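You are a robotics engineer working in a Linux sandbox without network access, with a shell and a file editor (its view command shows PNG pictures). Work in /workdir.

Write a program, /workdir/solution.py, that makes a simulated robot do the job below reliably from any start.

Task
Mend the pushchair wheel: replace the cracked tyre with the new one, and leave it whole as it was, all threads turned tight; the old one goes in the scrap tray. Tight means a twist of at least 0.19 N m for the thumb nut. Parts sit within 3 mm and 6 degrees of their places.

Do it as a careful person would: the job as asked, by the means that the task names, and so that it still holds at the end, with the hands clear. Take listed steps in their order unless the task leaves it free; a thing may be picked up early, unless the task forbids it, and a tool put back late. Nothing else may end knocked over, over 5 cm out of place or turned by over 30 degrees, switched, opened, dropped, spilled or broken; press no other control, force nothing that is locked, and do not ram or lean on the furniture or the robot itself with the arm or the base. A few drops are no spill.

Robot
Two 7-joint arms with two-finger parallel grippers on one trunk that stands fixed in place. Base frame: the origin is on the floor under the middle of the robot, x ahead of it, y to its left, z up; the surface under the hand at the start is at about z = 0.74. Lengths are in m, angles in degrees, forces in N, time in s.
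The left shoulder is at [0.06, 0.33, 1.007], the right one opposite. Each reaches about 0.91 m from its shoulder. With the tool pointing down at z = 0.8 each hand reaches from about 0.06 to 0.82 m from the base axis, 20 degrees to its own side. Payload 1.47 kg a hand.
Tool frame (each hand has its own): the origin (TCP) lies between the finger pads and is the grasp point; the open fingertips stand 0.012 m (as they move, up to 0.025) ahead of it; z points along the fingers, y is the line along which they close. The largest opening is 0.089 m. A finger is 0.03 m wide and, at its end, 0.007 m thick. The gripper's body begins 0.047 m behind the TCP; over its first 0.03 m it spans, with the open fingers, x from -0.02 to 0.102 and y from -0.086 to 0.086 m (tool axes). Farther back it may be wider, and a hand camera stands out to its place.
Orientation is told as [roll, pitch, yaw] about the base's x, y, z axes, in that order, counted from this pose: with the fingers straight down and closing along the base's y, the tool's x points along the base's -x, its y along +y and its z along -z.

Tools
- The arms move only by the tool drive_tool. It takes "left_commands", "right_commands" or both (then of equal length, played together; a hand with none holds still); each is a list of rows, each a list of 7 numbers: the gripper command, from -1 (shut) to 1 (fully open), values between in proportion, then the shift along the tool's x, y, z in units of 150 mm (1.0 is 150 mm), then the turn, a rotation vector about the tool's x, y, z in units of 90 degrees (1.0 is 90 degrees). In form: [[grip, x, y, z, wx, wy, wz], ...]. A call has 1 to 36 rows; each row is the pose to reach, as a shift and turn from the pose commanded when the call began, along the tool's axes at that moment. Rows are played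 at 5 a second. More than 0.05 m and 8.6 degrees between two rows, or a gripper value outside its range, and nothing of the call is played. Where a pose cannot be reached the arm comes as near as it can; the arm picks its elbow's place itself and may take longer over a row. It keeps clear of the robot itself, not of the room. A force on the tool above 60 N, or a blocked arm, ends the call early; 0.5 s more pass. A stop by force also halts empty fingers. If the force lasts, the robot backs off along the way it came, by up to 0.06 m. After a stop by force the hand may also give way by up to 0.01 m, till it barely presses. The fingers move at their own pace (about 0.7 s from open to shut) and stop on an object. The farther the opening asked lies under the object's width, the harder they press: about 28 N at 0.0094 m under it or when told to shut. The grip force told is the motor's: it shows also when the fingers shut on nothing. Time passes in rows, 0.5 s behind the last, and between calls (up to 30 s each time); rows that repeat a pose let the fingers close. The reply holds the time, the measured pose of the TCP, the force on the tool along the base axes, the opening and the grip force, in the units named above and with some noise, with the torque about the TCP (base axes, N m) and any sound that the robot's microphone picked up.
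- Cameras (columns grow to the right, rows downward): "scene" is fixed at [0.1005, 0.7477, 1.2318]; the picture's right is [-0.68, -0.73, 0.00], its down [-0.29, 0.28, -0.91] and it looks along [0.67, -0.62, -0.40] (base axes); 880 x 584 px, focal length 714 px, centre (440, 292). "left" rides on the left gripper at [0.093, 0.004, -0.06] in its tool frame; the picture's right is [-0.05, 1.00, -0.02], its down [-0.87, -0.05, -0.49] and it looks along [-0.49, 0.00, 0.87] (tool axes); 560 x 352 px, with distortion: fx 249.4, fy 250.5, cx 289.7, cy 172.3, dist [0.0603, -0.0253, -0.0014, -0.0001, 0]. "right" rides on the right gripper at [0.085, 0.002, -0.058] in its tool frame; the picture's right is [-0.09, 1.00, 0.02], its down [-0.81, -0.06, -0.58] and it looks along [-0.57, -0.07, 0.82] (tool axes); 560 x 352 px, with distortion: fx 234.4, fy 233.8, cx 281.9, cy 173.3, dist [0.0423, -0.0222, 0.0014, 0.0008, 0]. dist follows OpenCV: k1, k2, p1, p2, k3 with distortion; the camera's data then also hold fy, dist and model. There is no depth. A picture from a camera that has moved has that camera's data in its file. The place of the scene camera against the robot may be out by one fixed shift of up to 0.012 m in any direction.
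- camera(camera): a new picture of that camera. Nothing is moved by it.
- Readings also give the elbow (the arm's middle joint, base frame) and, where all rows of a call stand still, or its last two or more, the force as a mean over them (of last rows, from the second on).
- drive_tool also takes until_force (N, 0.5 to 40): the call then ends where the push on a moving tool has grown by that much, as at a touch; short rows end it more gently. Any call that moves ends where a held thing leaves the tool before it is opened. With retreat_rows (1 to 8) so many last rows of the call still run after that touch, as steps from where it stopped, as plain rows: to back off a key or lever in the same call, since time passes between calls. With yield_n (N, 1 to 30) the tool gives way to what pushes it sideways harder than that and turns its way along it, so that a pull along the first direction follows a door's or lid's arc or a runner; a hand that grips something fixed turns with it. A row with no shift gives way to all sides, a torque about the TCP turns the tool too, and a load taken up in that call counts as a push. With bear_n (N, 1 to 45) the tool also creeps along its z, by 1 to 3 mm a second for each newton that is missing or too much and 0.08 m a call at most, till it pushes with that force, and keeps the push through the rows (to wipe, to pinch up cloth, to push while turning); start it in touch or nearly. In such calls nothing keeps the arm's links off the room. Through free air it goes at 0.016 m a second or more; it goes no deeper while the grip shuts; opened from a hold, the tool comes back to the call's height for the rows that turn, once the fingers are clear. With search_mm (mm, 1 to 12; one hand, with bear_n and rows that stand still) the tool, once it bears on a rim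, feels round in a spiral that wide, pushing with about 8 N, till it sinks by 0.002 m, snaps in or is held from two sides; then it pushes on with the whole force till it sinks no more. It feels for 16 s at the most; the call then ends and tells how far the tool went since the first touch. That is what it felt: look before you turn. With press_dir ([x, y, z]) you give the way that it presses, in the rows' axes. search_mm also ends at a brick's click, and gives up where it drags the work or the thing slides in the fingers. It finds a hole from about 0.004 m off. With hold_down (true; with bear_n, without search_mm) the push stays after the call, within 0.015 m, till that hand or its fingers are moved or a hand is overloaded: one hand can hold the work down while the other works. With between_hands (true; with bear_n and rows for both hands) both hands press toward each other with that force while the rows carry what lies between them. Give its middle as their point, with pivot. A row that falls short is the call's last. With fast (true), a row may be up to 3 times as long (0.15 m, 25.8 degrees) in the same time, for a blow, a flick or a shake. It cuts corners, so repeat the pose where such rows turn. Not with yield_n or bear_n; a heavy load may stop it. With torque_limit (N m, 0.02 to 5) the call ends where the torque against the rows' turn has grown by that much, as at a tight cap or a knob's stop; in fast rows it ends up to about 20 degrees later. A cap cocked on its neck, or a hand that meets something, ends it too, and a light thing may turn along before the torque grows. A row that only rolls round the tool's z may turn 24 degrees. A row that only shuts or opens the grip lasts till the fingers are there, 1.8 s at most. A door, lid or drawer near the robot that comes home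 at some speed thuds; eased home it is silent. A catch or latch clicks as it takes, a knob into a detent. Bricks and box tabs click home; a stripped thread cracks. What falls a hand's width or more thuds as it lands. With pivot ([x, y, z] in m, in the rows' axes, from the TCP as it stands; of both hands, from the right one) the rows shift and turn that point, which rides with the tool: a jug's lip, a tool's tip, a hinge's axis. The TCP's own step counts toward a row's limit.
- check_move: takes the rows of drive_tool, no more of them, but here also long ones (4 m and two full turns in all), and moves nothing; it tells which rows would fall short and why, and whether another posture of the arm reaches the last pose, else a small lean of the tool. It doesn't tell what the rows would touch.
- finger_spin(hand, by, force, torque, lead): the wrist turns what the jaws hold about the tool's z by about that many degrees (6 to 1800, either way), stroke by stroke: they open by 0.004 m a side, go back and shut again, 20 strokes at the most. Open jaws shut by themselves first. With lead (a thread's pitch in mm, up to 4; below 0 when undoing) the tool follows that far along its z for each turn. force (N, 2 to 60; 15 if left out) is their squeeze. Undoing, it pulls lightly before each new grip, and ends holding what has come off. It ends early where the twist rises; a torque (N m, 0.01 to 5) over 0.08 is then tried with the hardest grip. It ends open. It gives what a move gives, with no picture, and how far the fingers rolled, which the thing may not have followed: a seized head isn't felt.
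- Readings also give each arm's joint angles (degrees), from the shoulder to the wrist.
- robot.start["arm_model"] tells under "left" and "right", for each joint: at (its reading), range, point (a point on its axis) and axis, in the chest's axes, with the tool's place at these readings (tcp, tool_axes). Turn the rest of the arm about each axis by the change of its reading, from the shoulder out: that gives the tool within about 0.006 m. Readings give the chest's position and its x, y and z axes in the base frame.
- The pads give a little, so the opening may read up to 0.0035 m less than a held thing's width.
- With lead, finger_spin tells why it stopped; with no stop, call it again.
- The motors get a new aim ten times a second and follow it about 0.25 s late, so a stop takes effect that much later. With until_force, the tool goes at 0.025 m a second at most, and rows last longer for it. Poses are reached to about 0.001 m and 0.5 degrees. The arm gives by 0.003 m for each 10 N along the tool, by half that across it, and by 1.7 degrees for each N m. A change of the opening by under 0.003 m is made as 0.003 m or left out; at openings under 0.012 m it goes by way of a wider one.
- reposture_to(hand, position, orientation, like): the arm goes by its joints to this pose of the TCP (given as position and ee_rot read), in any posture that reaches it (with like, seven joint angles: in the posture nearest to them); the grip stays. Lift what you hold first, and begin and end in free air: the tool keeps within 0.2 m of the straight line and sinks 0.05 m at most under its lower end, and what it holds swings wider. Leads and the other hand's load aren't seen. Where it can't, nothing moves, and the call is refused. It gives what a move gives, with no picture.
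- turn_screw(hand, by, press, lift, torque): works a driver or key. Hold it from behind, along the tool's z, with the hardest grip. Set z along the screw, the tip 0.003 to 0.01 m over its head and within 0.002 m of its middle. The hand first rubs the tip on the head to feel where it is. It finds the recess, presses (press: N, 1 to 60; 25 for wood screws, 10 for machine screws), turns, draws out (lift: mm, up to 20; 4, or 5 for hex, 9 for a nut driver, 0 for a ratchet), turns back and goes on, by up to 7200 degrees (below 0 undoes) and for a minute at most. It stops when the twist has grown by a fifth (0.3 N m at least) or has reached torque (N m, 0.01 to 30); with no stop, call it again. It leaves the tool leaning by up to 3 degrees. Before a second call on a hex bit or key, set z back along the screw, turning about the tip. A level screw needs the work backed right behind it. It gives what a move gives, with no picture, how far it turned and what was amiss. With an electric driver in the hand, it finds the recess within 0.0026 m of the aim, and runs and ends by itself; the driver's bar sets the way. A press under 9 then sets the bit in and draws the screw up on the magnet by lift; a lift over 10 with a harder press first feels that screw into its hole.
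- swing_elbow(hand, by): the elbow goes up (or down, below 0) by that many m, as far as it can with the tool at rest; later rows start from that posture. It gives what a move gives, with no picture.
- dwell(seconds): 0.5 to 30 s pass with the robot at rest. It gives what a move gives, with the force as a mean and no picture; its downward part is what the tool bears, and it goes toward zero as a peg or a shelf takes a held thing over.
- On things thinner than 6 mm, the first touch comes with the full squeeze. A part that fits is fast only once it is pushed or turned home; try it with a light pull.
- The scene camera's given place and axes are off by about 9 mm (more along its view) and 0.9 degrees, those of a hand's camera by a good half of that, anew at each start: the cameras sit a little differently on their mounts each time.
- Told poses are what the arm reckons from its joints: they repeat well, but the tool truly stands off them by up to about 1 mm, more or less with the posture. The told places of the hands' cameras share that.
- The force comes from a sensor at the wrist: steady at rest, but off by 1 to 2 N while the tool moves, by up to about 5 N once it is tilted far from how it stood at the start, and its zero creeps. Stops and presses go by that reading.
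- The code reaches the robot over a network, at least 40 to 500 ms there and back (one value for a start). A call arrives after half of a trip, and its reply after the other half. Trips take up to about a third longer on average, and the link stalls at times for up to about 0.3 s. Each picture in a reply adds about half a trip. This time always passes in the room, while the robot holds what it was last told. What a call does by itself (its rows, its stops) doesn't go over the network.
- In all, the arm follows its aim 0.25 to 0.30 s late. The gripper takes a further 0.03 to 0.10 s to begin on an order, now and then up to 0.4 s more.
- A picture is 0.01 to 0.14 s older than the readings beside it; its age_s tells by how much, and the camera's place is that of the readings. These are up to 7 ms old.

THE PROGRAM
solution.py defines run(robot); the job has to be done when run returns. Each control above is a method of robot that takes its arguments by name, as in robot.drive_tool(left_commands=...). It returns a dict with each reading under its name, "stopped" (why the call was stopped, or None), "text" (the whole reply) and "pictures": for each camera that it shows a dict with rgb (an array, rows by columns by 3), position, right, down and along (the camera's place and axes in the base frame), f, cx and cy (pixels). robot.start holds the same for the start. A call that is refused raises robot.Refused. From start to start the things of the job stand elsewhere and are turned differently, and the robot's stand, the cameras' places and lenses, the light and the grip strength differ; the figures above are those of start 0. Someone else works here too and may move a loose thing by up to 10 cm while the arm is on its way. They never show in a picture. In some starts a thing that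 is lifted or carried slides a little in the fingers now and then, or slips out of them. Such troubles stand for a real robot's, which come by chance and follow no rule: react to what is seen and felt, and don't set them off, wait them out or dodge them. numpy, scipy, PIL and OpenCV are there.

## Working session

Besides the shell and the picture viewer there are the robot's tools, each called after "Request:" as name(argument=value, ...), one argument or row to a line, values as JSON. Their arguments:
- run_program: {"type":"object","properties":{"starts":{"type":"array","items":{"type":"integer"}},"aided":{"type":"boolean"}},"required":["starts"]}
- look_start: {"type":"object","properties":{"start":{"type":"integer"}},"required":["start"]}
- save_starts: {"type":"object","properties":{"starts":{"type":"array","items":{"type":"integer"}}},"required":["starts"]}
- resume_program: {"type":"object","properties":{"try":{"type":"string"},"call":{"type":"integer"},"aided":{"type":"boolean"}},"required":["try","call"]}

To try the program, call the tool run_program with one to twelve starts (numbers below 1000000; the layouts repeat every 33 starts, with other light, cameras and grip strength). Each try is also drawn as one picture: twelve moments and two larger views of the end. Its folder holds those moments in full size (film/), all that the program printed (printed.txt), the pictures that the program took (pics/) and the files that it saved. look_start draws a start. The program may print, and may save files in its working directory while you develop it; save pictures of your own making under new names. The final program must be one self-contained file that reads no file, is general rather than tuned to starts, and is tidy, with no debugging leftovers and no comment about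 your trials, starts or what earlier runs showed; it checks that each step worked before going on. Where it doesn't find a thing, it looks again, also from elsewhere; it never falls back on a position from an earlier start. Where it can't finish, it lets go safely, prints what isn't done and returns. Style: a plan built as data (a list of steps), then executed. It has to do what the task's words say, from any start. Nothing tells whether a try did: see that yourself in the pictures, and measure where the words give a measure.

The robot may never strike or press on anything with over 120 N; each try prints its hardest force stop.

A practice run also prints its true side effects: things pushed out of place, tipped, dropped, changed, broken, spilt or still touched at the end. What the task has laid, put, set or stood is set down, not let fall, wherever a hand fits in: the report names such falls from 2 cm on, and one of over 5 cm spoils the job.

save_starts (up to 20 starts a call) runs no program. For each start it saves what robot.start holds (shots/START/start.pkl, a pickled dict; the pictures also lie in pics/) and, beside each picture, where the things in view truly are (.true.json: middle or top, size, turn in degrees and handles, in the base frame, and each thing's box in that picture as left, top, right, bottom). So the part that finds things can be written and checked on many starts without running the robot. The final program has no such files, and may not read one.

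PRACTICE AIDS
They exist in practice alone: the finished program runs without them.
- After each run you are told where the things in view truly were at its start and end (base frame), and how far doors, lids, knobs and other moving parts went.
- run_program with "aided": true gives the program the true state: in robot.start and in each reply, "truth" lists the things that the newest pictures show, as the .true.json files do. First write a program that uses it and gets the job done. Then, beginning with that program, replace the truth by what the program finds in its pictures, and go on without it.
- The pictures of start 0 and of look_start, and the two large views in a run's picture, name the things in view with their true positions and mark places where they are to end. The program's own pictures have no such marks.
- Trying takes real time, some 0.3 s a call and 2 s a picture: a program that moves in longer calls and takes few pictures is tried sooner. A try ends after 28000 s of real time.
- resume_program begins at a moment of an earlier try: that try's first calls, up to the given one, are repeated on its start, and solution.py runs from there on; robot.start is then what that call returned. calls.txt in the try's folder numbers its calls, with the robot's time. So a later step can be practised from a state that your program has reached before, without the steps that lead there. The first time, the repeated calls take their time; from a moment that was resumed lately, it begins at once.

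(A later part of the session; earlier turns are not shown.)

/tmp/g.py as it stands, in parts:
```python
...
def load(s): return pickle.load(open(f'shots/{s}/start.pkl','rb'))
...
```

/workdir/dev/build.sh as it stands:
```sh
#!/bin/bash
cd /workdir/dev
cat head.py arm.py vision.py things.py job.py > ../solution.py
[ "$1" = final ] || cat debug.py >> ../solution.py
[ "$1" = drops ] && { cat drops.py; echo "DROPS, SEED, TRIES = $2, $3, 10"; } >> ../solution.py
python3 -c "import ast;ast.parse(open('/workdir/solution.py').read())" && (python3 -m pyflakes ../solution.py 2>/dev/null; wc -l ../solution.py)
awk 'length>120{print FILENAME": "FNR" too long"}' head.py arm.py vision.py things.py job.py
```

```bash
cd /workdir/dev && ./ctx 033_start40 "== fit the spacer" 0 70 170
```

```text
[ 788] == fit the spacer
[ 791] v091 spot_standing spacer True 0.95 [-68.6 -65.7 -0. ] lean 0.0 err [-1.4 -0.9 -1.2] tilt 0 yaw -110.0 
[ 791] roomiest spacer [-74.5 -71.1 27.5] [ -0. 0. -279.3]
[ 806] feel False rel [ 2.3 -3.3 6.4] h 50.9 F [ 1. -1.2 7.5] gap 39.6
[ 807] v092 spot_standing spacer True 0.83 [-68.3 -65.4 -0. ] lean 0.0 err [-1.2 -0.5 -1.2] tilt 0 yaw -110.0 
[ 808] TROUBLE the fingers met something on the way to the spacer ['mount', 'take', 'pick_with', 'pick', 'reach_for']
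[ 814] == fit the spacer
[ 821] v093 spot_standing spacer True 0.94 [-68.5 -65.3 -0. ] lean 0.0 err [-1.3 -0.5 -1.2] tilt 0 yaw -110.0 
[ 821] roomiest spacer [-90.6 -85.7 31.3] [ 0. 40. -97.2]
[ 833] feel False rel [-0.7 0.3 -0.2] h 77.1 F [-0.1 0.8 0. ] gap 40.0
[ 834] v094 spot_standing spacer True 0.87 [-67.8 -65.4 -0. ] lean 0.0 err [-0.7 -0.6 -1.2] tilt 0 yaw -110.0 
[ 838] v095 between spacer 1.00
[ 839] TROUBLE the fingers did not get hold of the spacer ['mount', 'take', 'pick_with', 'pick']
[ 845] == fit the spacer
[ 851] v096 spot_standing spacer True 0.94 [-71.3 -60.7 -0. ] lean 0.0 err [-1.2 0.1 -1.2] tilt 0 yaw -113.0 
[ 851] roomiest spacer [-100.6 -67.4 31.3] [ 0. 40. -127.7]
[ 863] feel False rel [ 0.1 -0.4 0.5] h 77.8 F [-0.1 0.8 0. ] gap 40.0
[ 864] v097 spot_standing spacer True 0.90 [-70.6 -60.9 -0. ] lean 0.0 err [-0.5 -0.1 -1.2] tilt 0 yaw -113.0 
[ 868] TROUBLE the fingers met something on the way to the spacer ['mount', 'take', 'pick_with', 'pick', 'reach_for']
[ 873] == fit the spacer
[ 878] v098 spot_standing spacer True 0.97 [-71.3 -60.8 -0. ] lean 0.0 err [-1.1 0. -1.2] tilt 0 yaw -113.0 
[ 878] roomiest spacer [-81.4 -80.4 31.3] [ 0. 40. -77.9]
[ 889] feel False rel [-0. -0.2 0.2] h 77.5 F [0. 0.8 0.4] gap 39.6
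[ 890] v099 spot_standing spacer True 0.92 [-71. -60.5 -0. ] lean 0.0 err [-0.9 0.3 -1.2] tilt 0 yaw -113.0 
[ 894] TROUBLE the fingers met something on the way to the spacer ['mount', 'take', 'pick_with', 'pick', 'reach_for']
[ 899] == fit the spacer
[ 905] v100 spot_standing spacer True 0.95 [-71.5 -60.9 -0. ] lean 0.0 err [-1.4 -0.1 -1.2] tilt 0 yaw -113.0 
[ 905] roomiest spacer [-100.9 -67.5 31.3] [ 0. 40. -127.7]
[ 917] feel False rel [0.1 0.1 0.3] h 77.6 F [-0.6 0.8 0.1] gap 39.6
[ 918] v101 spot_standing spacer True 0.88 [-70.6 -60.8 -0. ] lean 0.0 err [-0.4 0. -1.2] tilt 0 yaw -113.0 
[ 922] TROUBLE the fingers met something on the way to the spacer ['mount', 'take', 'pick_with', 'pick', 'reach_for']
[ 927] == fit the spacer
[ 932] v102 spot_standing spacer True 0.95 [-71.1 -60.9 -0. ] lean 0.0 err [-0.9 -0.1 -1.2] tilt 0 yaw -113.0 
[ 932] roomiest spacer [-81.2 -80.6 31.3] [ 0. 40. -77.9]
[ 943] feel False rel [ 0.5 -0.2 0. ] h 77.3 F [-0.1 0.6 0.1] gap 39.6
[ 944] v103 spot_standing spacer True 0.91 [-70.8 -60.5 -0. ] lean 0.0 err [-0.6 0.3 -1.2] tilt 0 yaw -113.0 
[ 948] TROUBLE the fingers met something on the way to the spacer ['mount', 'take', 'pick_with', 'pick', 'reach_for']
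[ 953] == fit the spacer
[ 959] v104 spot_standing spacer True 0.96 [-71.3 -60.7 -0. ] lean 0.0 err [-1.2 0.1 -1.2] tilt 0 yaw -113.0 
[ 959] roomiest spacer [-96.6 -77. 31.3] [ 0. 40. -107.3]
[ 971] feel False rel [-0.2 0.1 -0.3] h 77.0 F [0.2 0.6 0.2] gap 39.6
[ 971] v105 spot_standing spacer True 0.90 [-70.7 -60.7 -0. ] lean 0.0 err [-0.5 0.1 -1.2] tilt 0 yaw -113.0 
[ 974] TROUBLE the fingers met something on the way to the spacer ['mount', 'take', 'pick_with', 'pick', 'reach_for']
[ 980] == fit the spacer
[ 986] v106 spot_standing spacer True 0.95 [-71.5 -60.9 -0. ] lean 0.0 err [-1.4 -0.1 -1.2] tilt 0 yaw -113.0 
[ 986] roomiest spacer [-84.5 -66.3 31.3] [ 0. 40. -118.8]
```

```bash
cd /workdir/dev && cat crops.py oj.py mont.py; python3 - <<'E'
import pickle,glob,cv2,numpy as np
ims=[]
for run,ns in (('033_start40',(93,94,97)),):
    for n in ns:
        f=glob.glob(f'/workdir/runs/{run}/v{n:03d}_*.pkl')[0]; d=pickle.load(open(f,'rb')); ims.append(np.asarray(d['pic']['rgb'],np.uint8)[...,::-1])
print(d['truth'].keys())
for k,t in d['truth'].items(): print(k, np.round((np.array(t.get('centre',t.get('top')))-d['hub'])*1000), t.get('size'), t.get('yaw'))
ims.append(ims[-1]*0)
cv2.imwrite('/tmp/a.png',np.vstack([np.hstack(ims[:2]),np.hstack(ims[2:])]))
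E
./ctx 033_start41 "== fit the spacer" 0 50 170
```

```text
import sys; sys.path.insert(0,'/workdir/dev'); from tv import *
import re
def crop(f,c,half=0.035,size=166,label=''):
    v=ld(f); v.remount(v.d['mount'])
    if isinstance(c,str): c=np.array(v.d['truth'][c]['centre'])
    elif np.abs(c).max()>3: c=v.d['hub']+np.array(c)/1000
    p=v.project(c); r=max(4,int(half*v.picture['f']/np.linalg.norm(c-v.position)))
    im=cv2.getRectSubPix(v.rgb.astype(np.uint8),(2*r,2*r),tuple(map(float,p))); im=cv2.resize(im,(size,size),interpolation=cv2.INTER_CUBIC)
    cv2.putText(im,label or re.sub(r'.*start(\d+)/v(\d+).*',r'\1:\2',f),(2,12),0,0.4,(255,255,0)); return im
def F(run,n): return glob.glob('/workdir/runs/%s/v%03d_*'%(run,n))[0]
"""offline Job from a pickle"""
import sys; sys.path.insert(0,'/workdir/dev')
from crops import *
import tv, time
exec(open('/workdir/dev/job.py').read(), tv.__dict__)
from tv import *
PARTS={p.name:p for p in (CAP,NUT,SPACER,RIM,OLD_TYRE,NEW_TYRE)}
def oj(run,n):
    v=ld(F(run,n)); d=v.d; v.remount(d['mount']); j=Job.__new__(Job); j.hub=d['hub']; j.tray=Sighting(*d['tray'])
    j.poses={PARTS[k]:Sighting(*s) for k,s in d['poses'].items()}; j.arms=[Arm.__new__(Arm) for _ in SHOULDERS]; j.arm=j.arms[0]
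    for a,s in zip(j.arms,SHOULDERS): a.shoulder=SHOULDERS[s]; a.caution=0; a.hold=None
    return j,v
def show(j,v,p,s):
    t=v.d['truth'].get({'spacer':'axle spacer'}.get(p.name,p.name))
    return 'none' if not s.share else '%.2f lean %.0f/%s err %s'%(s.share,lean(s.axes),t['tilt'],((s.foot+p.height/2*s.axes[:,2]-t['centre'])*1000).round(1))
import sys
from PIL import Image,ImageDraw
# usage: mont.py out cols scale files...
out,cols,sc=sys.argv[1],int(sys.argv[2]),float(sys.argv[3]); fs=sys.argv[4:]
ims=[]
for f in fs:
    crop=None
    if '@' in f: f,c=f.split('@'); crop=tuple(map(int,c.split(',')))
    im=Image.open(f).convert('RGB')
    if crop: im=im.crop(crop)
    ims.append((f,im))
w,h=ims[0][1].size; w=int(w*sc); h=int(h*sc)
W=Image.new('RGB',(w*cols,h*((len(ims)+cols-1)//cols)))
for i,(f,im) in enumerate(ims):
    im=im.resize((w,h),Image.BICUBIC); ImageDraw.Draw(im).text((3,3),f[-28:],fill='yellow'); W.paste(im,(w*(i%cols),h*(i//cols)))
W.save(out)
dict_keys(['new tyre', 'outer rim', 'hub cap', 'cracked tyre', 'scrap', 'scrap tray', 'wheel leaflet', 'axle spacer', 'thumb nut', 'inner rim'])
new tyre [ 2.  1. 60.] [0.144, 0.144, 0.03] 164.0
outer rim [ 1.  1. 77.] [0.11, 0.11, 0.032] -92.0
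hub cap [-267.  157.   19.] [0.04, 0.04, 0.036] -142.0
cracked tyre [ -34. -180.   20.] [0.144, 0.144, 0.03] -91.0
scrap [ -45. -183.    5.] [0.194, 0.194] -55.0
scrap tray [ -45. -183.   15.] [0.2, 0.2, 0.028] -55.0
wheel leaflet [244. -66. 133.] [0.42, 0.193, 0.265] -96.0
axle spacer [-70. -61.   6.] [0.022, 0.022, 0.01] -113.0
thumb nut [-126.   98.    8.] [0.03, 0.03, 0.014] 90.0
inner rim [ 1.  1. 50.] [0.11, 0.11, 0.018] -91.0
[ 699] == fit the spacer
[ 702] v081 spot_standing spacer True 0.91 [ -1. -156.8 -0. ] lean 0.0 err [-0.2 0.3 -0.6] tilt 0 yaw 72.0 
[ 702] roomiest spacer [ -1. -156.8 27.5] [ 0. 0. -230.]
[ 715] feel False rel [0. 0.1 0. ] h 44.5 F [-0.1 -0.2 0.1] gap 38.8
[ 716] v082 spot_standing spacer True 0.85 [ -1.2 -156.7 -0. ] lean 0.0 err [-0.4 0.5 -0.6] tilt 0 yaw 72.0 
[ 719] v083 between spacer 0.96
[ 724] v084 hold spacer True 1.00/1.00 [-0.4 0.1 28. ] lean [ 0.1 -0.2] gap 20.4 err [-0.8 0.7 -1.2] tilt 0 yaw 71.0
[ 724] roomiest spacer [ -0.4 0. 120. ] [ 0.1 0.2 -60. ]
[ 726] DROP spacer [ -1.4 -132.5 157.2]
[ 727] drive_tool [] ['heard: thud'] p [ -0.6 -121.1 185.1] yaw -192 F [-0.3 -0.4 -0.3] gap 32.8
[ 728] TROUBLE dropped on purpose ['mount', 'put_on', 'carry', 'travel']
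[ 732] == fit the spacer
[ 736] v085 spot_standing spacer False 0.00 true [ 77.2 -59.2 5.6] tilt 180 
[ 736] v085 spot_lying spacer False 0.00 true [ 77.2 -59.2 5.6] tilt 180 
[ 736] v085 spot_on_rim spacer False 0.00 true [ 77.2 -59.2 5.6] tilt 180 
[ 741] v086 spot_standing spacer False 0.00 true [ 77.2 -59.2 5.6] tilt 180 
[ 741] v086 spot_lying spacer False 0.00 true [ 77.2 -59.2 5.6] tilt 180 
[ 741] v086 spot_on_rim spacer False 0.00 true [ 77.2 -59.2 5.6] tilt 180 
[ 750] v087 spot_standing spacer False 0.00 true [ 77.2 -59.2 5.6] tilt 180 
[ 750] v087 spot_lying spacer False 0.00 true [ 77.2 -59.2 5.6] tilt 180 
[ 750] v087 spot_on_rim spacer False 0.00 true [ 77.2 -59.2 5.6] tilt 180 
[ 754] v088 spot_standing spacer True 0.82 [ 76.8 -58.3 -0. ] lean 0.0 err [-0.4 0.9 -0.6] tilt 180 yaw -139.0 
[ 761] v089 spot_again spacer True 0.61 [ 76.6 -58.6 -0. ] lean 0.2 err [-0.5 0.6 -0.6] tilt 180 yaw -139.0 
[ 761] roomiest spacer [ 82.4 -64. 27.5] [ 0. 0. -239.4]
[ 777] feel False rel [-0.2 0.3 -0.5] h 44.0 F [-0.3 0. 0.2] gap 39.9
[ 778] v090 spot_standing spacer True 0.71 [ 76.9 -58.2 0. ] lean 0.0 err [-0.3 1. -0.6] tilt 180 yaw -139.0 
[ 780] TROUBLE the fingers met something on the way to the spacer ['mount', 'take', 'pick_with', 'pick', 'reach_for']
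[ 786] == fit the spacer
[ 792] v091 spot_standing spacer True 0.78 [ 76.7 -58. -0. ] lean 0.0 err [-0.5 1.2 -0.6] tilt 180 yaw -139.0 
[ 792] roomiest spacer [ 83.9 -61.4 27.5] [ 0. 0. -219.6]
[ 806] feel False rel [ 0.2 0.4 -0.6] h 43.9 F [-0.4 0.1 -0.3] gap 39.9
[ 806] v092 spot_standing spacer True 0.72 [ 77.1 -58.2 -0. ] lean 0.0 err [-0. 1. -0.6] tilt 180 yaw -139.0 
[ 809] TROUBLE the fingers met something on the way to the spacer ['mount', 'take', 'pick_with', 'pick', 'reach_for']
[ 814] == fit the spacer
[ 820] v093 spot_standing spacer True 0.74 [ 76.7 -58. -0. ] lean 0.0 err [-0.5 1.2 -0.6] tilt 180 yaw -139.0 
[ 820] roomiest spacer [ 82.3 -63.7 27.5] [ 0. 0. -239.4]
[ 834] feel False rel [0. 0.5 0.3] h 44.8 F [-0.7 -0.1 0.1] gap 39.6
[ 835] v094 spot_standing spacer True 0.70 [ 76.8 -58.2 0. ] lean 0.0 err [-0.3 1. -0.6] tilt 180 yaw -139.0 
[ 837] TROUBLE the fingers met something on the way to the spacer ['mount', 'take', 'pick_with', 'pick', 'reach_for']
```

View /tmp/a.png

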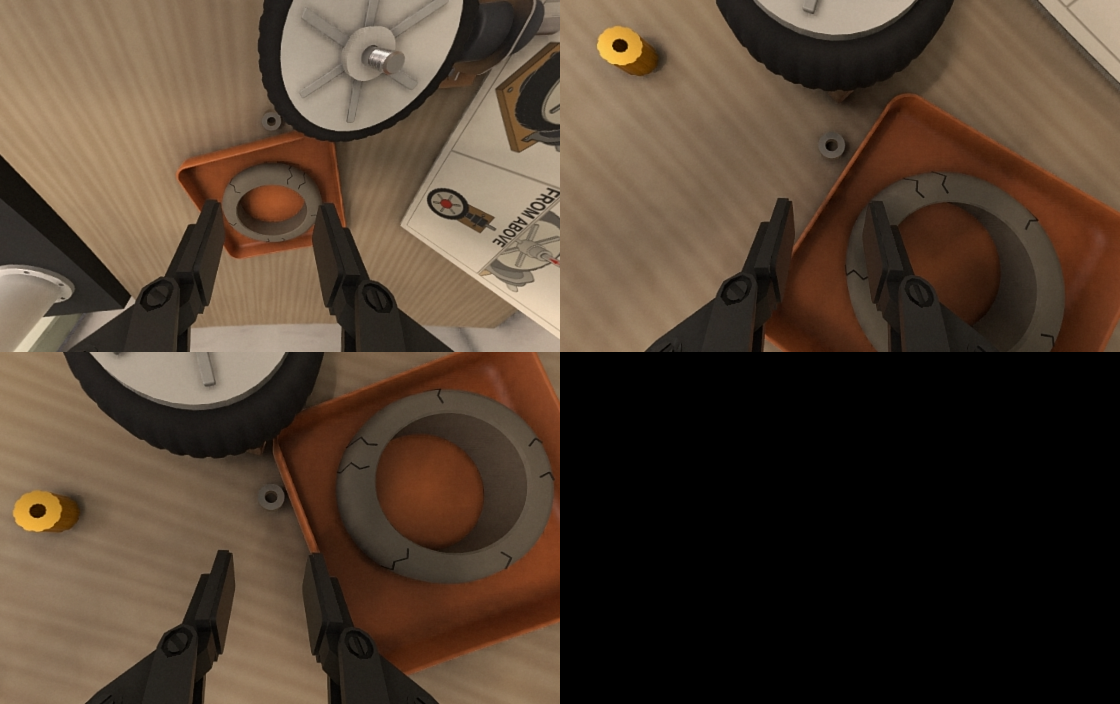

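```bash
cd /workdir/dev && ./build.sh final && tail -5 ../solution.py
```

```text
1510 ../solution.py
            for last_step in GIVING_UP:
                persist(job, last_step)
            print("Not done:", "; ".join(title for title, *_ in PLAN[number:]))
            return
    print("The wheel is mended, and the cracked tyre lies in the scrap tray.")
```

Request:
run_program(
  starts=[100,101,102,103,104,105,106,107,108,109,110,111],
)

```text
start 100: the program ran to its end; ended at 1003 s after 334 calls; force stops 0; side effects: none; picture: runs/034_start100/film.png
truly, at the start (base frame, m): new tyre middle [0.775, 0.555, 0.745], turned -38.0 degrees; outer rim middle [0.621, 0.285, 0.806], turned -81.0 degrees; hub cap middle [0.621, 0.285, 0.843], turned -81.0 degrees; cracked tyre middle [0.621, 0.285, 0.789], turned -81.0 degrees; scrap top [0.603, 0.082, 0.734], turned -72.0 degrees; scrap tray middle [0.603, 0.082, 0.744], turned -72.0 degrees
truly, at the end (base frame, m): new tyre middle [0.621, 0.286, 0.789], turned -51.0 degrees; outer rim middle [0.621, 0.285, 0.806], turned -83.0 degrees; hub cap middle [0.621, 0.285, 0.843], turned -83.0 degrees; cracked tyre middle [0.603, 0.08, 0.749], turned -33.0 degrees; scrap top [0.603, 0.082, 0.734], turned -72.0 degrees
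Trying to fit the thumb nut and turn it tight: the left arm did not arrive: stopped in row 9 (left hand): the held thing left the tool; the commanded pose is now the measured one
Trying to fit the thumb nut and turn it tight: the left arm did not arrive: stopped in row 7 (left hand): the held thing left the tool; the commanded pose is now the measured one
The wheel is mended, and the cracked tyre lies in the scrap tray.

start 101: the program ran to its end; ended at 1006 s after 317 calls; force stops 0; side effects: none; picture: runs/034_start101/film.png
truly, at the start (base frame, m): inner rim middle [0.649, -0.092, 0.781], turned -84.0 degrees; new tyre middle [0.684, -0.318, 0.747], turned -88.0 degrees; outer rim middle [0.649, -0.092, 0.808], turned -84.0 degrees; hub cap middle [0.649, -0.092, 0.845], turned -84.0 degrees; cracked tyre middle [0.649, -0.092, 0.791], turned -84.0 degrees; scrap top [0.645, 0.092, 0.736], turned -113.0 degrees
truly, at the end (base frame, m): inner rim middle [0.649, -0.092, 0.781], turned -85.0 degrees; new tyre middle [0.648, -0.093, 0.791], turned -66.0 degrees; outer rim middle [0.649, -0.092, 0.808], turned -87.0 degrees; hub cap middle [0.649, -0.092, 0.845], turned -83.0 degrees; cracked tyre middle [0.647, 0.091, 0.751], turned -42.0 degrees; scrap top [0.645, 0.093, 0.736], turned -113.0 degrees
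Trying to fit the spacer: the spacer is no longer where it was
The wheel is mended, and the cracked tyre lies in the scrap tray.

start 102: the program ran to its end; ended at 1060 s after 313 calls; force stops 0; side effects: none; picture: runs/034_start102/film.png
truly, at the start (base frame, m): inner rim middle [0.646, 0.207, 0.786], turned -78.0 degrees; new tyre middle [0.699, -0.06, 0.752], turned 0.0 degrees; outer rim middle [0.646, 0.207, 0.813], turned -78.0 degrees; hub cap middle [0.646, 0.207, 0.85], turned -78.0 degrees; cracked tyre middle [0.646, 0.207, 0.796], turned -78.0 degrees; scrap top [0.609, 0.429, 0.741], turned -92.0 degrees; scrap tray middle [0.609, 0.429, 0.751], turned -92.0 degrees
truly, at the end (base frame, m): inner rim middle [0.646, 0.207, 0.786], turned -78.0 degrees; new tyre middle [0.647, 0.208, 0.796], turned 29.0 degrees; outer rim middle [0.646, 0.208, 0.813], turned -78.0 degrees; hub cap middle [0.646, 0.207, 0.85], turned -78.0 degrees; cracked tyre middle [0.608, 0.431, 0.756], turned 14.0 degrees
The wheel is mended, and the cracked tyre lies in the scrap tray.

start 103: the program ran to its end; ended at 978 s after 352 calls; force stops 0; side effects: none; picture: runs/034_start103/film.png
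truly, at the start (base frame, m): new tyre middle [0.702, 0.347, 0.752], turned 78.0 degrees; outer rim middle [0.64, 0.12, 0.813], turned -93.0 degrees; hub cap middle [0.64, 0.12, 0.85], turned -93.0 degrees; cracked tyre middle [0.64, 0.12, 0.796], turned -93.0 degrees; scrap top [0.75, -0.126, 0.741], turned -127.0 degrees
truly, at the end (base frame, m): new tyre middle [0.64, 0.12, 0.796], turned 55.0 degrees; outer rim middle [0.64, 0.12, 0.813], turned -93.0 degrees; hub cap middle [0.64, 0.12, 0.85], turned -92.0 degrees; cracked tyre middle [0.75, -0.125, 0.756], turned 101.0 degrees; scrap top [0.75, -0.126, 0.741], turned -127.0 degrees
Trying to fit the outer rim, turned as it was: the outer rim is no longer where it was
The wheel is mended, and the cracked tyre lies in the scrap tray.

start 104: the program ran to its end; ended at 857 s after 309 calls; force stops 0; side effects: none; picture: runs/034_start104/film.png
truly, at the start (base frame, m): new tyre middle [0.572, -0.378, 0.763], turned -40.0 degrees; outer rim middle [0.635, -0.107, 0.824], turned -85.0 degrees; hub cap middle [0.635, -0.107, 0.861], turned -85.0 degrees; cracked tyre middle [0.635, -0.107, 0.807], turned -85.0 degrees; scrap top [0.532, 0.101, 0.752], turned -71.0 degrees; scrap tray middle [0.532, 0.101, 0.762], turned -71.0 degrees
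truly, at the end (base frame, m): new tyre middle [0.635, -0.108, 0.807], turned 36.0 degrees; outer rim middle [0.635, -0.107, 0.824], turned -85.0 degrees; hub cap middle [0.635, -0.107, 0.861], turned -84.0 degrees; cracked tyre middle [0.535, 0.101, 0.767], turned -35.0 degrees; scrap top [0.532, 0.101, 0.752], turned -71.0 degrees
Trying to fit the outer rim, turned as it was: the outer rim is no longer where it was
The wheel is mended, and the cracked tyre lies in the scrap tray.

start 105: the program ran to its end; ended at 1002 s after 304 calls; force stops 0; side effects: none; picture: runs/034_start105/film.png
truly, at the start (base frame, m): new tyre middle [0.686, 0.392, 0.751], turned 28.0 degrees; outer rim middle [0.71, 0.136, 0.812], turned -82.0 degrees; hub cap middle [0.71, 0.136, 0.849], turned -82.0 degrees; cracked tyre middle [0.71, 0.136, 0.795], turned -82.0 degrees; scrap top [0.655, -0.113, 0.74], turned -111.0 degrees
truly, at the end (base frame, m): new tyre middle [0.71, 0.135, 0.795], turned 155.0 degrees; outer rim middle [0.71, 0.136, 0.812], turned -81.0 degrees; hub cap middle [0.71, 0.136, 0.849], turned -84.0 degrees; cracked tyre middle [0.657, -0.115, 0.755], turned -72.0 degrees; scrap top [0.655, -0.113, 0.74], turned -111.0 degrees
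The wheel is mended, and the cracked tyre lies in the scrap tray.

start 106: the program ran to its end; ended at 907 s after 304 calls; force stops 0; side effects: none; picture: runs/034_start106/film.png
truly, at the start (base frame, m): new tyre middle [0.612, 0.177, 0.752], turned 160.0 degrees; outer rim middle [0.61, 0.028, 0.813], turned -92.0 degrees; hub cap middle [0.61, 0.028, 0.85], turned -92.0 degrees; cracked tyre middle [0.61, 0.028, 0.796], turned -92.0 degrees; scrap top [0.529, -0.159, 0.741], turned -80.0 degrees; scrap tray middle [0.529, -0.159, 0.751], turned -80.0 degrees
truly, at the end (base frame, m): new tyre middle [0.61, 0.028, 0.796], turned 150.0 degrees; outer rim middle [0.61, 0.028, 0.813], turned -92.0 degrees; hub cap middle [0.61, 0.028, 0.85], turned -92.0 degrees; cracked tyre middle [0.531, -0.162, 0.756], turned -29.0 degrees; scrap top [0.53, -0.159, 0.741], turned -80.0 degrees
Trying to take the spacer off: the left arm did not arrive: stopped in row 9 (left hand): the held thing left the tool; the commanded pose is now the measured one
Trying to take the outer rim off: the outer rim has slipped out of the fingers
The wheel is mended, and the cracked tyre lies in the scrap tray.

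start 107: the program ran to its end; ended at 953 s after 306 calls; force stops 0; side effects: none; picture: runs/034_start107/film.png
truly, at the start (base frame, m): new tyre middle [0.522, -0.279, 0.758], turned 1.0 degrees; outer rim middle [0.652, -0.102, 0.819], turned -91.0 degrees; hub cap middle [0.652, -0.102, 0.856], turned -91.0 degrees; cracked tyre middle [0.652, -0.102, 0.802], turned -91.0 degrees; scrap top [0.588, 0.209, 0.747], turned -107.0 degrees; scrap tray middle [0.588, 0.209, 0.757], turned -107.0 degrees
truly, at the end (base frame, m): new tyre middle [0.651, -0.102, 0.802], turned 66.0 degrees; outer rim middle [0.652, -0.102, 0.819], turned -93.0 degrees; hub cap middle [0.652, -0.102, 0.856], turned -90.0 degrees; cracked tyre middle [0.59, 0.207, 0.762], turned -16.0 degrees; scrap top [0.589, 0.209, 0.747], turned -107.0 degrees
The wheel is mended, and the cracked tyre lies in the scrap tray.

start 108: the program ran to its end; ended at 923 s after 306 calls; force stops 0; side effects: none; picture: runs/034_start108/film.png
truly, at the start (base frame, m): new tyre middle [0.597, 0.356, 0.752], turned -148.0 degrees; outer rim middle [0.622, 0.228, 0.813], turned -85.0 degrees; hub cap middle [0.622, 0.228, 0.85], turned -85.0 degrees; cracked tyre middle [0.622, 0.228, 0.796], turned -85.0 degrees; scrap top [0.688, -0.066, 0.741], turned -98.0 degrees; scrap tray middle [0.688, -0.066, 0.751], turned -98.0 degrees
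truly, at the end (base frame, m): new tyre middle [0.622, 0.228, 0.796], turned -140.0 degrees; outer rim middle [0.622, 0.228, 0.813], turned -84.0 degrees; hub cap middle [0.622, 0.228, 0.85], turned -85.0 degrees; cracked tyre middle [0.689, -0.068, 0.756], turned -98.0 degrees; scrap top [0.689, -0.066, 0.741], turned -98.0 degrees
The wheel is mended, and the cracked tyre lies in the scrap tray.

start 109: the program ran to its end; ended at 936 s after 300 calls; force stops 0; side effects: none; picture: runs/034_start109/film.png
truly, at the start (base frame, m): new tyre middle [0.611, 0.549, 0.745], turned 24.0 degrees; outer rim middle [0.636, 0.375, 0.806], turned -75.0 degrees; hub cap middle [0.636, 0.375, 0.843], turned -75.0 degrees; cracked tyre middle [0.636, 0.375, 0.789], turned -75.0 degrees; scrap top [0.707, 0.134, 0.734], turned -112.0 degrees; scrap tray middle [0.707, 0.134, 0.744], turned -112.0 degrees
truly, at the end (base frame, m): new tyre middle [0.636, 0.375, 0.789], turned 7.0 degrees; outer rim middle [0.636, 0.375, 0.806], turned -74.0 degrees; hub cap middle [0.636, 0.375, 0.843], turned -75.0 degrees; cracked tyre middle [0.708, 0.133, 0.749], turned -36.0 degrees; scrap top [0.708, 0.134, 0.734], turned -112.0 degrees
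The wheel is mended, and the cracked tyre lies in the scrap tray.

start 110: the program ran to its end; ended at 1045 s after 354 calls; force stops 0; side effects: none; picture: runs/034_start110/film.png
truly, at the start (base frame, m): new tyre middle [0.658, -0.128, 0.756], turned 109.0 degrees; outer rim middle [0.643, 0.123, 0.817], turned -85.0 degrees; hub cap middle [0.643, 0.123, 0.854], turned -85.0 degrees; cracked tyre middle [0.643, 0.123, 0.8], turned -85.0 degrees; scrap top [0.637, 0.331, 0.745], turned -57.0 degrees
truly, at the end (base frame, m): new tyre middle [0.644, 0.124, 0.8], turned 157.0 degrees; outer rim middle [0.643, 0.123, 0.817], turned -86.0 degrees; hub cap middle [0.643, 0.123, 0.854], turned -95.0 degrees; cracked tyre middle [0.638, 0.33, 0.76], turned -67.0 degrees; scrap top [0.637, 0.331, 0.745], turned -57.0 degrees
Trying to unscrew the thumb nut: the left arm did not arrive: stopped in row 19 (left hand): the held thing left the tool; the commanded pose is now the measured one
The wheel is mended, and the cracked tyre lies in the scrap tray.

start 111: the program ran to its end; ended at 896 s after 297 calls; force stops 0; side effects: none; picture: runs/034_start111/film.png
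truly, at the start (base frame, m): inner rim middle [0.649, -0.078, 0.786], turned -96.0 degrees; new tyre middle [0.62, -0.285, 0.752], turned -26.0 degrees; outer rim middle [0.649, -0.078, 0.813], turned -96.0 degrees; hub cap middle [0.649, -0.078, 0.85], turned -96.0 degrees; cracked tyre middle [0.649, -0.078, 0.796], turned -96.0 degrees; scrap top [0.677, 0.082, 0.741], turned -97.0 degrees
truly, at the end (base frame, m): inner rim middle [0.65, -0.078, 0.786], turned -97.0 degrees; new tyre middle [0.65, -0.078, 0.796], turned 141.0 degrees; outer rim middle [0.65, -0.078, 0.813], turned -98.0 degrees; hub cap middle [0.649, -0.078, 0.85], turned -97.0 degrees; cracked tyre middle [0.68, 0.081, 0.756], turned -78.0 degrees; scrap top [0.677, 0.082, 0.741], turned -97.0 degrees
The wheel is mended, and the cracked tyre lies in the scrap tray.
```

```bash
cd /workdir/dev && mkdir -p bak6 && cp head.py arm.py vision.py things.py job.py debug.py drops.py bak6/ && cp ../solution.py bak6/solution_final_034.py
python3 - <<'E'
import pickle,glob,cv2,numpy as np
ims=[]
for run,ns in (('033_start41',(88,89,90,92)),):
    for n in ns:
        f=glob.glob(f'/workdir/runs/{run}/v{n:03d}_*.pkl')[0]; d=pickle.load(open(f,'rb')); ims.append(np.asarray(d['pic']['rgb'],np.uint8)[...,::-1])
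for k,t in d['truth'].items(): print(k, np.round((np.array(t.get('centre',t.get('top')))-d['hub'])*1000), t.get('size'), t.get('yaw'))
cv2.imwrite('/tmp/a.png',np.vstack([np.hstack(ims[:2]),np.hstack(ims[2:])]))
E
grep -A200 "DROP spacer \[ *-1.4" /workdir/runs/033_start41/log.txt | grep -E "roomiest|TROUBLE" | cut -c1-120
```

```text
inner rim [ 1. -1. 50.] [0.11, 0.11, 0.018] -90.0
new tyre [ 1. -1. 60.] [0.144, 0.144, 0.03] 19.0
outer rim [ 0. -0. 77.] [0.11, 0.11, 0.032] -92.0
hub cap [-120.  102.   19.] [0.04, 0.04, 0.036] -77.0
cracked tyre [-62. 309.  20.] [0.144, 0.144, 0.03] -6.0
scrap [-62. 310.   5.] [0.194, 0.194] -107.0
scrap tray [-62. 310.  15.] [0.2, 0.2, 0.028] -107.0
wheel leaflet [291.  23. 134.] [0.42, 0.193, 0.265] -82.0
thumb nut [-161.    3.    8.] [0.03, 0.03, 0.014] 58.0
axle spacer [ 77. -59.   6.] [0.022, 0.022, 0.01] -139.0
[ 728] TROUBLE dropped on purpose ['mount', 'put_on', 'carry', 'travel']
[ 761] roomiest spacer [ 82.4 -64.   27.5] [   0.     0.  -239.4]
[ 780] TROUBLE the fingers met something on the way to the spacer ['mount', 'take', 'pick_with', 'pick', 'reach_for']
[ 792] roomiest spacer [ 83.9 -61.4  27.5] [   0.     0.  -219.6]
[ 809] TROUBLE the fingers met something on the way to the spacer ['mount', 'take', 'pick_with', 'pick', 'reach_for']
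[ 820] roomiest spacer [ 82.3 -63.7  27.5] [   0.     0.  -239.4]
[ 837] TROUBLE the fingers met something on the way to the spacer ['mount', 'take', 'pick_with', 'pick', 'reach_for']
[ 850] roomiest spacer [ 83.7 -61.4  27.5] [   0.     0.  -219.6]
[ 866] TROUBLE the fingers met something on the way to the spacer ['mount', 'take', 'pick_with', 'pick', 'reach_for']
[ 879] roomiest spacer [ 82.3 -63.7  27.5] [   0.     0.  -239.4]
[ 897] TROUBLE the fingers met something on the way to the spacer ['mount', 'take', 'pick_with', 'pick', 'reach_for']
[ 909] roomiest spacer [ 73.5 -88.   31.3] [   0.    40.  -107.6]
[ 929] TROUBLE the fingers did not get hold of the spacer ['mount', 'take', 'pick_with', 'pick']
[ 943] roomiest spacer [ 82.5 -63.7  27.5] [   0.     0.  -239.4]
[ 961] TROUBLE the fingers met something on the way to the spacer ['mount', 'take', 'pick_with', 'pick', 'reach_for']
[ 973] roomiest spacer [ 83.8 -61.3  27.5] [   0.     0.  -219.6]
[ 990] TROUBLE the fingers met something on the way to the spacer ['mount', 'take', 'pick_with', 'pick', 'reach_for']
[1001] roomiest spacer [ 73.4 -87.9  31.3] [   0.    40.  -107.6]
[1022] TROUBLE the fingers did not get hold of the spacer ['mount', 'take', 'pick_with', 'pick']
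```

View /tmp/a.png

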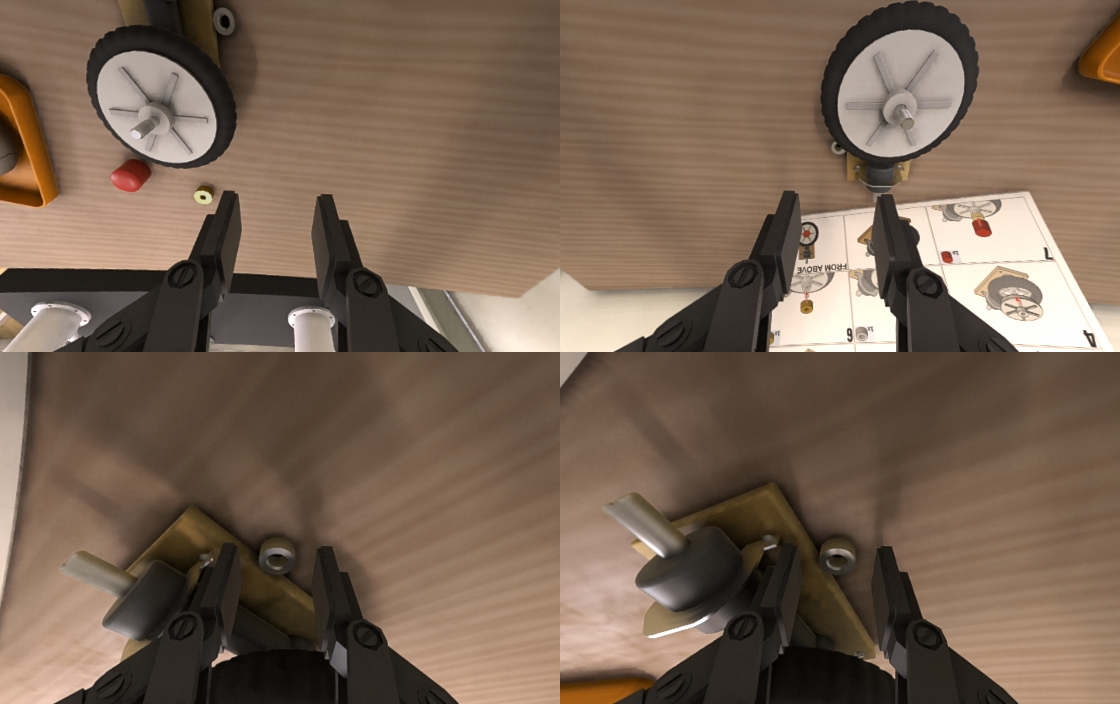

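View /workdir/runs/034_start110/film.png

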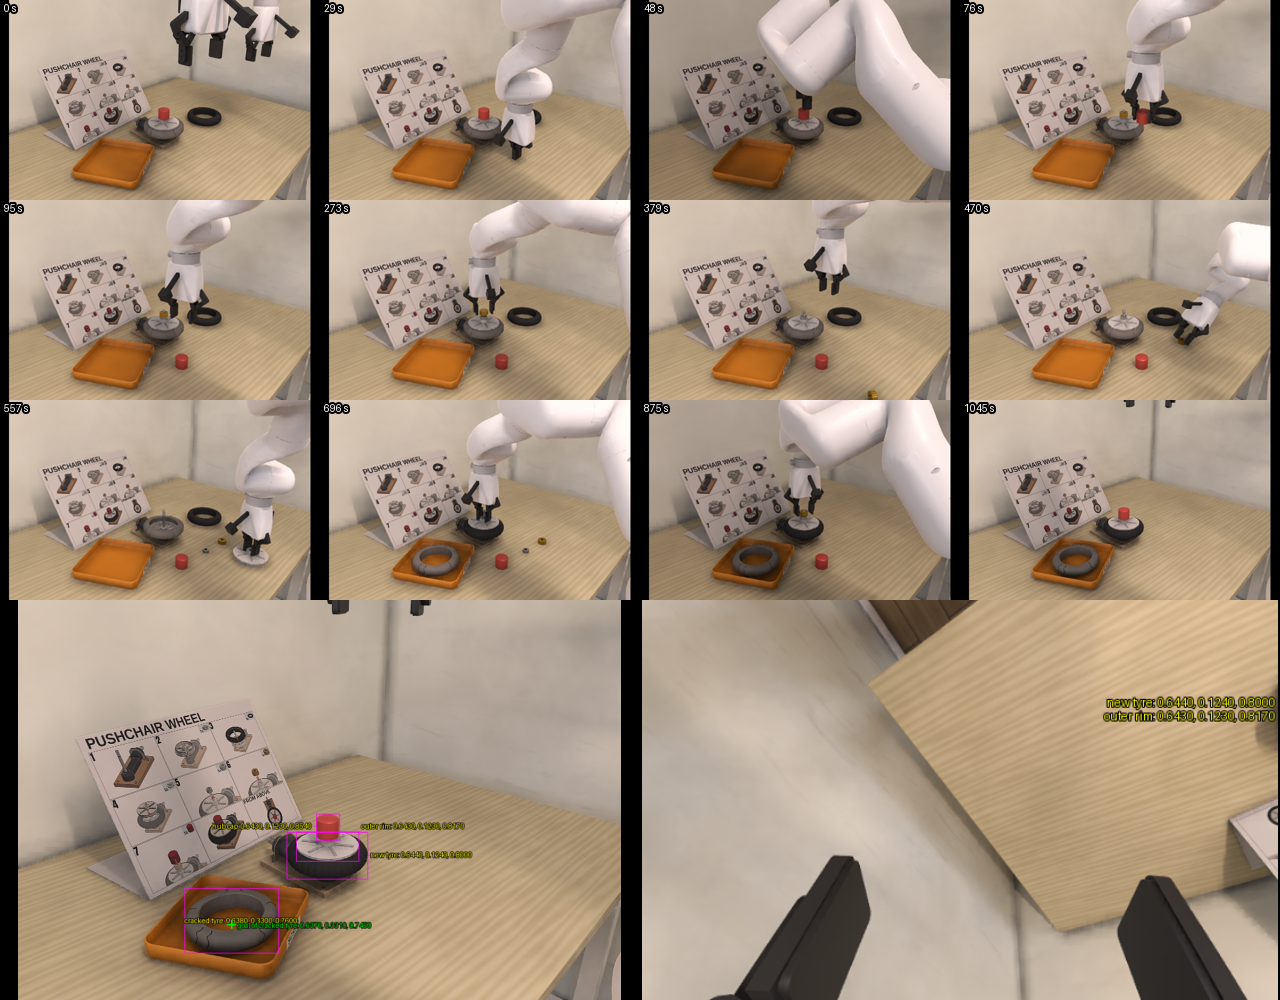

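```bash
cd /workdir/dev && ./ctx 033_start39 "== fit the spacer" 0 14 150; grep -A900 -m1 "== fit the spacer" /workdir/runs/033_start39/log.txt | grep -E "True|TROUBLE|roomiest" | cut -c1-150 | sed 's/  */ /g' | head -40; grep -n "DROP outer" /workdir/runs/033_start39/log.txt
```

```text
[ 669] == fit the spacer
[ 671] v074 spot_standing spacer False 0.00 true [-85.4 135.7 4.5] tilt 0 
[ 671] v074 spot_lying spacer False 0.00 true [-85.4 135.7 4.5] tilt 0 
[ 671] v074 spot_on_rim spacer True 0.74 [23. 20.7 88.8] lean 90.7 err [ 110.8 -119.4 84.3] tilt 0 yaw -71.0 
[ 676] v075 spot_again spacer False 0.00 true [-85.4 135.7 4.5] tilt 0 
[ 680] v076 spot_again spacer False 0.00 true [-85.4 135.7 4.5] tilt 0 
[ 684] v077 spot_again spacer False 0.00 true [-85.4 135.7 4.5] tilt 0 
[ 687] v078 spot_again spacer False 0.00 true [-85.4 135.7 4.5] tilt 0 
[ 696] v079 spot_standing spacer False 0.00 true [-85.4 135.7 4.5] tilt 0 
[ 696] v079 spot_lying spacer False 0.00 true [-85.4 135.7 4.5] tilt 0 
[ 696] v079 spot_on_rim spacer False 0.00 true [-85.4 135.7 4.5] tilt 0 
[ 704] v080 spot_standing spacer False 0.00 true [-85.4 135.7 4.5] tilt 0 
[ 704] v080 spot_lying spacer False 0.00 true [-85.4 135.7 4.5] tilt 0 
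[ 704] v080 spot_on_rim spacer False 0.00 true [-85.4 135.7 4.5] tilt 0 
[ 671] v074 spot_on_rim spacer True 0.74 [23. 20.7 88.8] lean 90.7 err [ 110.8 -119.4 84.3] tilt 0 yaw -71.0 
[ 720] v083 spot_on_rim spacer True 0.76 [32.1 40.3 88.9] lean 73.5 err [ 378.2 -372.3 85.9] tilt 0 yaw -52.0 
[ 733] v084 spot_again spacer True 0.58 [33.6 41.7 88.9] lean 73.6 err [ 379.8 -371. 85.9] tilt 0 yaw -52.0 
[ 753] v088 spot_standing spacer True 0.48 [-0.1 -0. 87.6] lean 0.1 err [ 342.4 -415.8 88.2] tilt 0 yaw -52.0 
[ 763] v091 spot_again spacer True 0.55 [-0.2 0.3 87.6] lean 0.0 err [ 342.2 -415.4 88.2] tilt 0 yaw -52.0 
[ 767] v092 spot_on_rim spacer True 0.81 [ 29.2 -19.4 80.7] lean 35.0 err [ 373.8 -437. 80.3] tilt 0 yaw -52.0 
[ 794] v096 spot_on_rim spacer True 0.84 [ 29.4 -16.1 80.2] lean 30.9 err [ 373.9 -433.4 80. ] tilt 0 yaw -52.0 
[ 822] v101 spot_on_rim spacer True 0.73 [-60.1 -14.4 89.1] lean 106.6 err [ 286.9 -428.6 83.2] tilt 0 yaw -52.0 
[ 850] v106 spot_on_rim spacer True 0.72 [41.3 46.4 89.2] lean 104.8 err [ 380. -372.4 83.4] tilt 0 yaw -52.0 
[ 863] v107 spot_again spacer True 0.56 [44.1 47. 89.2] lean 105.1 err [ 382.6 -371.6 83.5] tilt 0 yaw -52.0 
[ 882] v111 spot_on_rim spacer True 0.74 [-31.3 43.5 81.1] lean 33.8 err [ 313.9 -371.9 80.8] tilt 0 yaw -52.0 
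[ 937] TROUBLE the spacer is not to be seen ['mount', 'locate']
[ 978] v126 spot_on_rim spacer True 0.94 [41.3 46.2 89.2] lean 107.0 err [ 380.1 -372.7 83.3] tilt 0 yaw -52.0 
[ 990] v127 spot_again spacer True 0.50 [42.8 48. 89.2] lean 107.3 err [ 381.6 -370.7 83.3] tilt 0 yaw -52.0 
[1016] v132 spot_on_rim spacer True 0.79 [ 29.2 -15.4 80.3] lean 30.8 err [ 373.5 -432.9 80.2] tilt 0 yaw -52.0 
[1044] v137 spot_on_rim spacer True 0.74 [-60.1 -14.3 89.2] lean 106.6 err [ 286.9 -428.5 83.4] tilt 0 yaw -52.0 
[1072] v142 spot_on_rim spacer True 0.71 [41.2 46.5 89.2] lean 104.5 err [ 379.9 -372.4 83.5] tilt 0 yaw -52.0 
[1084] v143 spot_again spacer True 0.54 [42.4 48.4 89.2] lean 104.7 err [ 381. -370.3 83.5] tilt 0 yaw -52.0 
[1118] v149 spot_lying spacer True 0.60 [-139.2 -219.5 15. ] lean 90.0 err [ 198.4 -633.9 10.5] tilt 0 yaw -52.0 (2s)
[1124] v150 spot_again spacer True 0.50 [-139.1 -220.5 15. ] lean 90.0 err [ 198.5 -634.9 10.6] tilt 0 yaw -52.0 
[1134] v152 spot_again spacer True 0.56 [-138.7 -219.1 15. ] lean 90.4 err [ 198.9 -633.6 10.5] tilt 0 yaw -52.0 
[1152] TROUBLE the spacer is not to be seen ['mount', 'locate']
[1178] v158 spot_on_rim spacer True 0.73 [ 22.5 -18.1 88.4] lean 90.0 err [ 360.3 -435.5 84. ] tilt 0 yaw -52.0 
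[1220] v165 spot_on_rim spacer True 0.82 [ 29.4 -19.7 80.5] lean 35.0 err [ 374. -437.4 80.1] tilt 0 yaw -52.0 
[1247] v170 spot_on_rim spacer True 0.91 [ 30.2 -16.1 80.6] lean 28.8 err [ 374.2 -433.7 80.5] tilt 0 yaw -52.0 
[1275] v175 spot_on_rim spacer True 0.72 [-60.1 -14.5 89.1] lean 106.6 err [ 286.9 -428.7 83.2] tilt 0 yaw -52.0 
[1314] v181 spot_on_rim spacer True 0.75 [-32.6 45.3 80.7] lean 16.8 err [ 311.3 -370.7 81.1] tilt 0 yaw -52.0 
[1353] v187 spot_lying spacer True 0.65 [-372. -268.2 11. ] lean 90.0 err [ -24.7 -684.6 6.5] tilt 0 yaw -52.0 (3s)
[1388] TROUBLE the spacer is not to be seen ['mount', 'locate']
[1430] v199 spot_on_rim spacer True 0.74 [42.2 44.9 89.3] lean 104.5 err [ 380.9 -374. 83.6] tilt 0 yaw -52.0 
[1462] v204 spot_standing spacer True 0.48 [-0.1 -0. 87.9] lean 0.1 err [ 342.4 -415.8 88.4] tilt 0 yaw -52.0 
[1472] v207 spot_again spacer True 0.50 [ 1.6 -1.7 87.8] lean 0.6 err [ 344.1 -417.5 88.4] tilt 0 yaw -52.0 
[1490] v209 spot_on_rim spacer True 0.80 [ 8.5 -32.3 79.8] lean 31.6 err [ 351.7 -450.6 79.6] tilt 0 yaw -52.0 
[1518] v214 spot_on_rim spacer True 0.74 [-59.8 -15. 89.2] lean 106.6 err [ 287.2 -429.2 83.3] tilt 0 yaw -52.0 
[1546] v219 spot_on_rim spacer True 0.72 [41.9 46.2 89.3] lean 105.4 err [ 380.6 -372.6 83.5] tilt 0 yaw -52.0 
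[1558] v220 spot_again spacer True 0.56 [43.5 47.4 89.3] lean 105.7 err [ 382.1 -371.3 83.5] tilt 0 yaw -52.0 
[1578] v224 spot_lying spacer True 0.64 [-411.5 -69.3 11. ] lean 90.0 err [ -70. -489.9 6.6] tilt 0 yaw -52.0 (3s)
[1607] v229 spot_on_rim spacer True 0.73 [-40.1 10.9 89.3] lean 89.1 err [ 297.8 -402.5 84.9] tilt 0 yaw -52.0 
[1625] v232 spot_again spacer True 0.59 [-44.3 12.1 89.3] lean 90.3 err [ 293.7 -401.2 84.8] tilt 0 yaw -52.0 
[1651] v236 spot_on_rim spacer True 0.79 [31.2 5.5 81.2] lean 30.7 err [ 376.2 -410.4 81.1] tilt 0 yaw -52.0 
70:[ 389] DROP outer rim [-156.8  -62.5  136.6]
155:[ 617] DROP outer rim [-134.9  -57.9  137.1]
```

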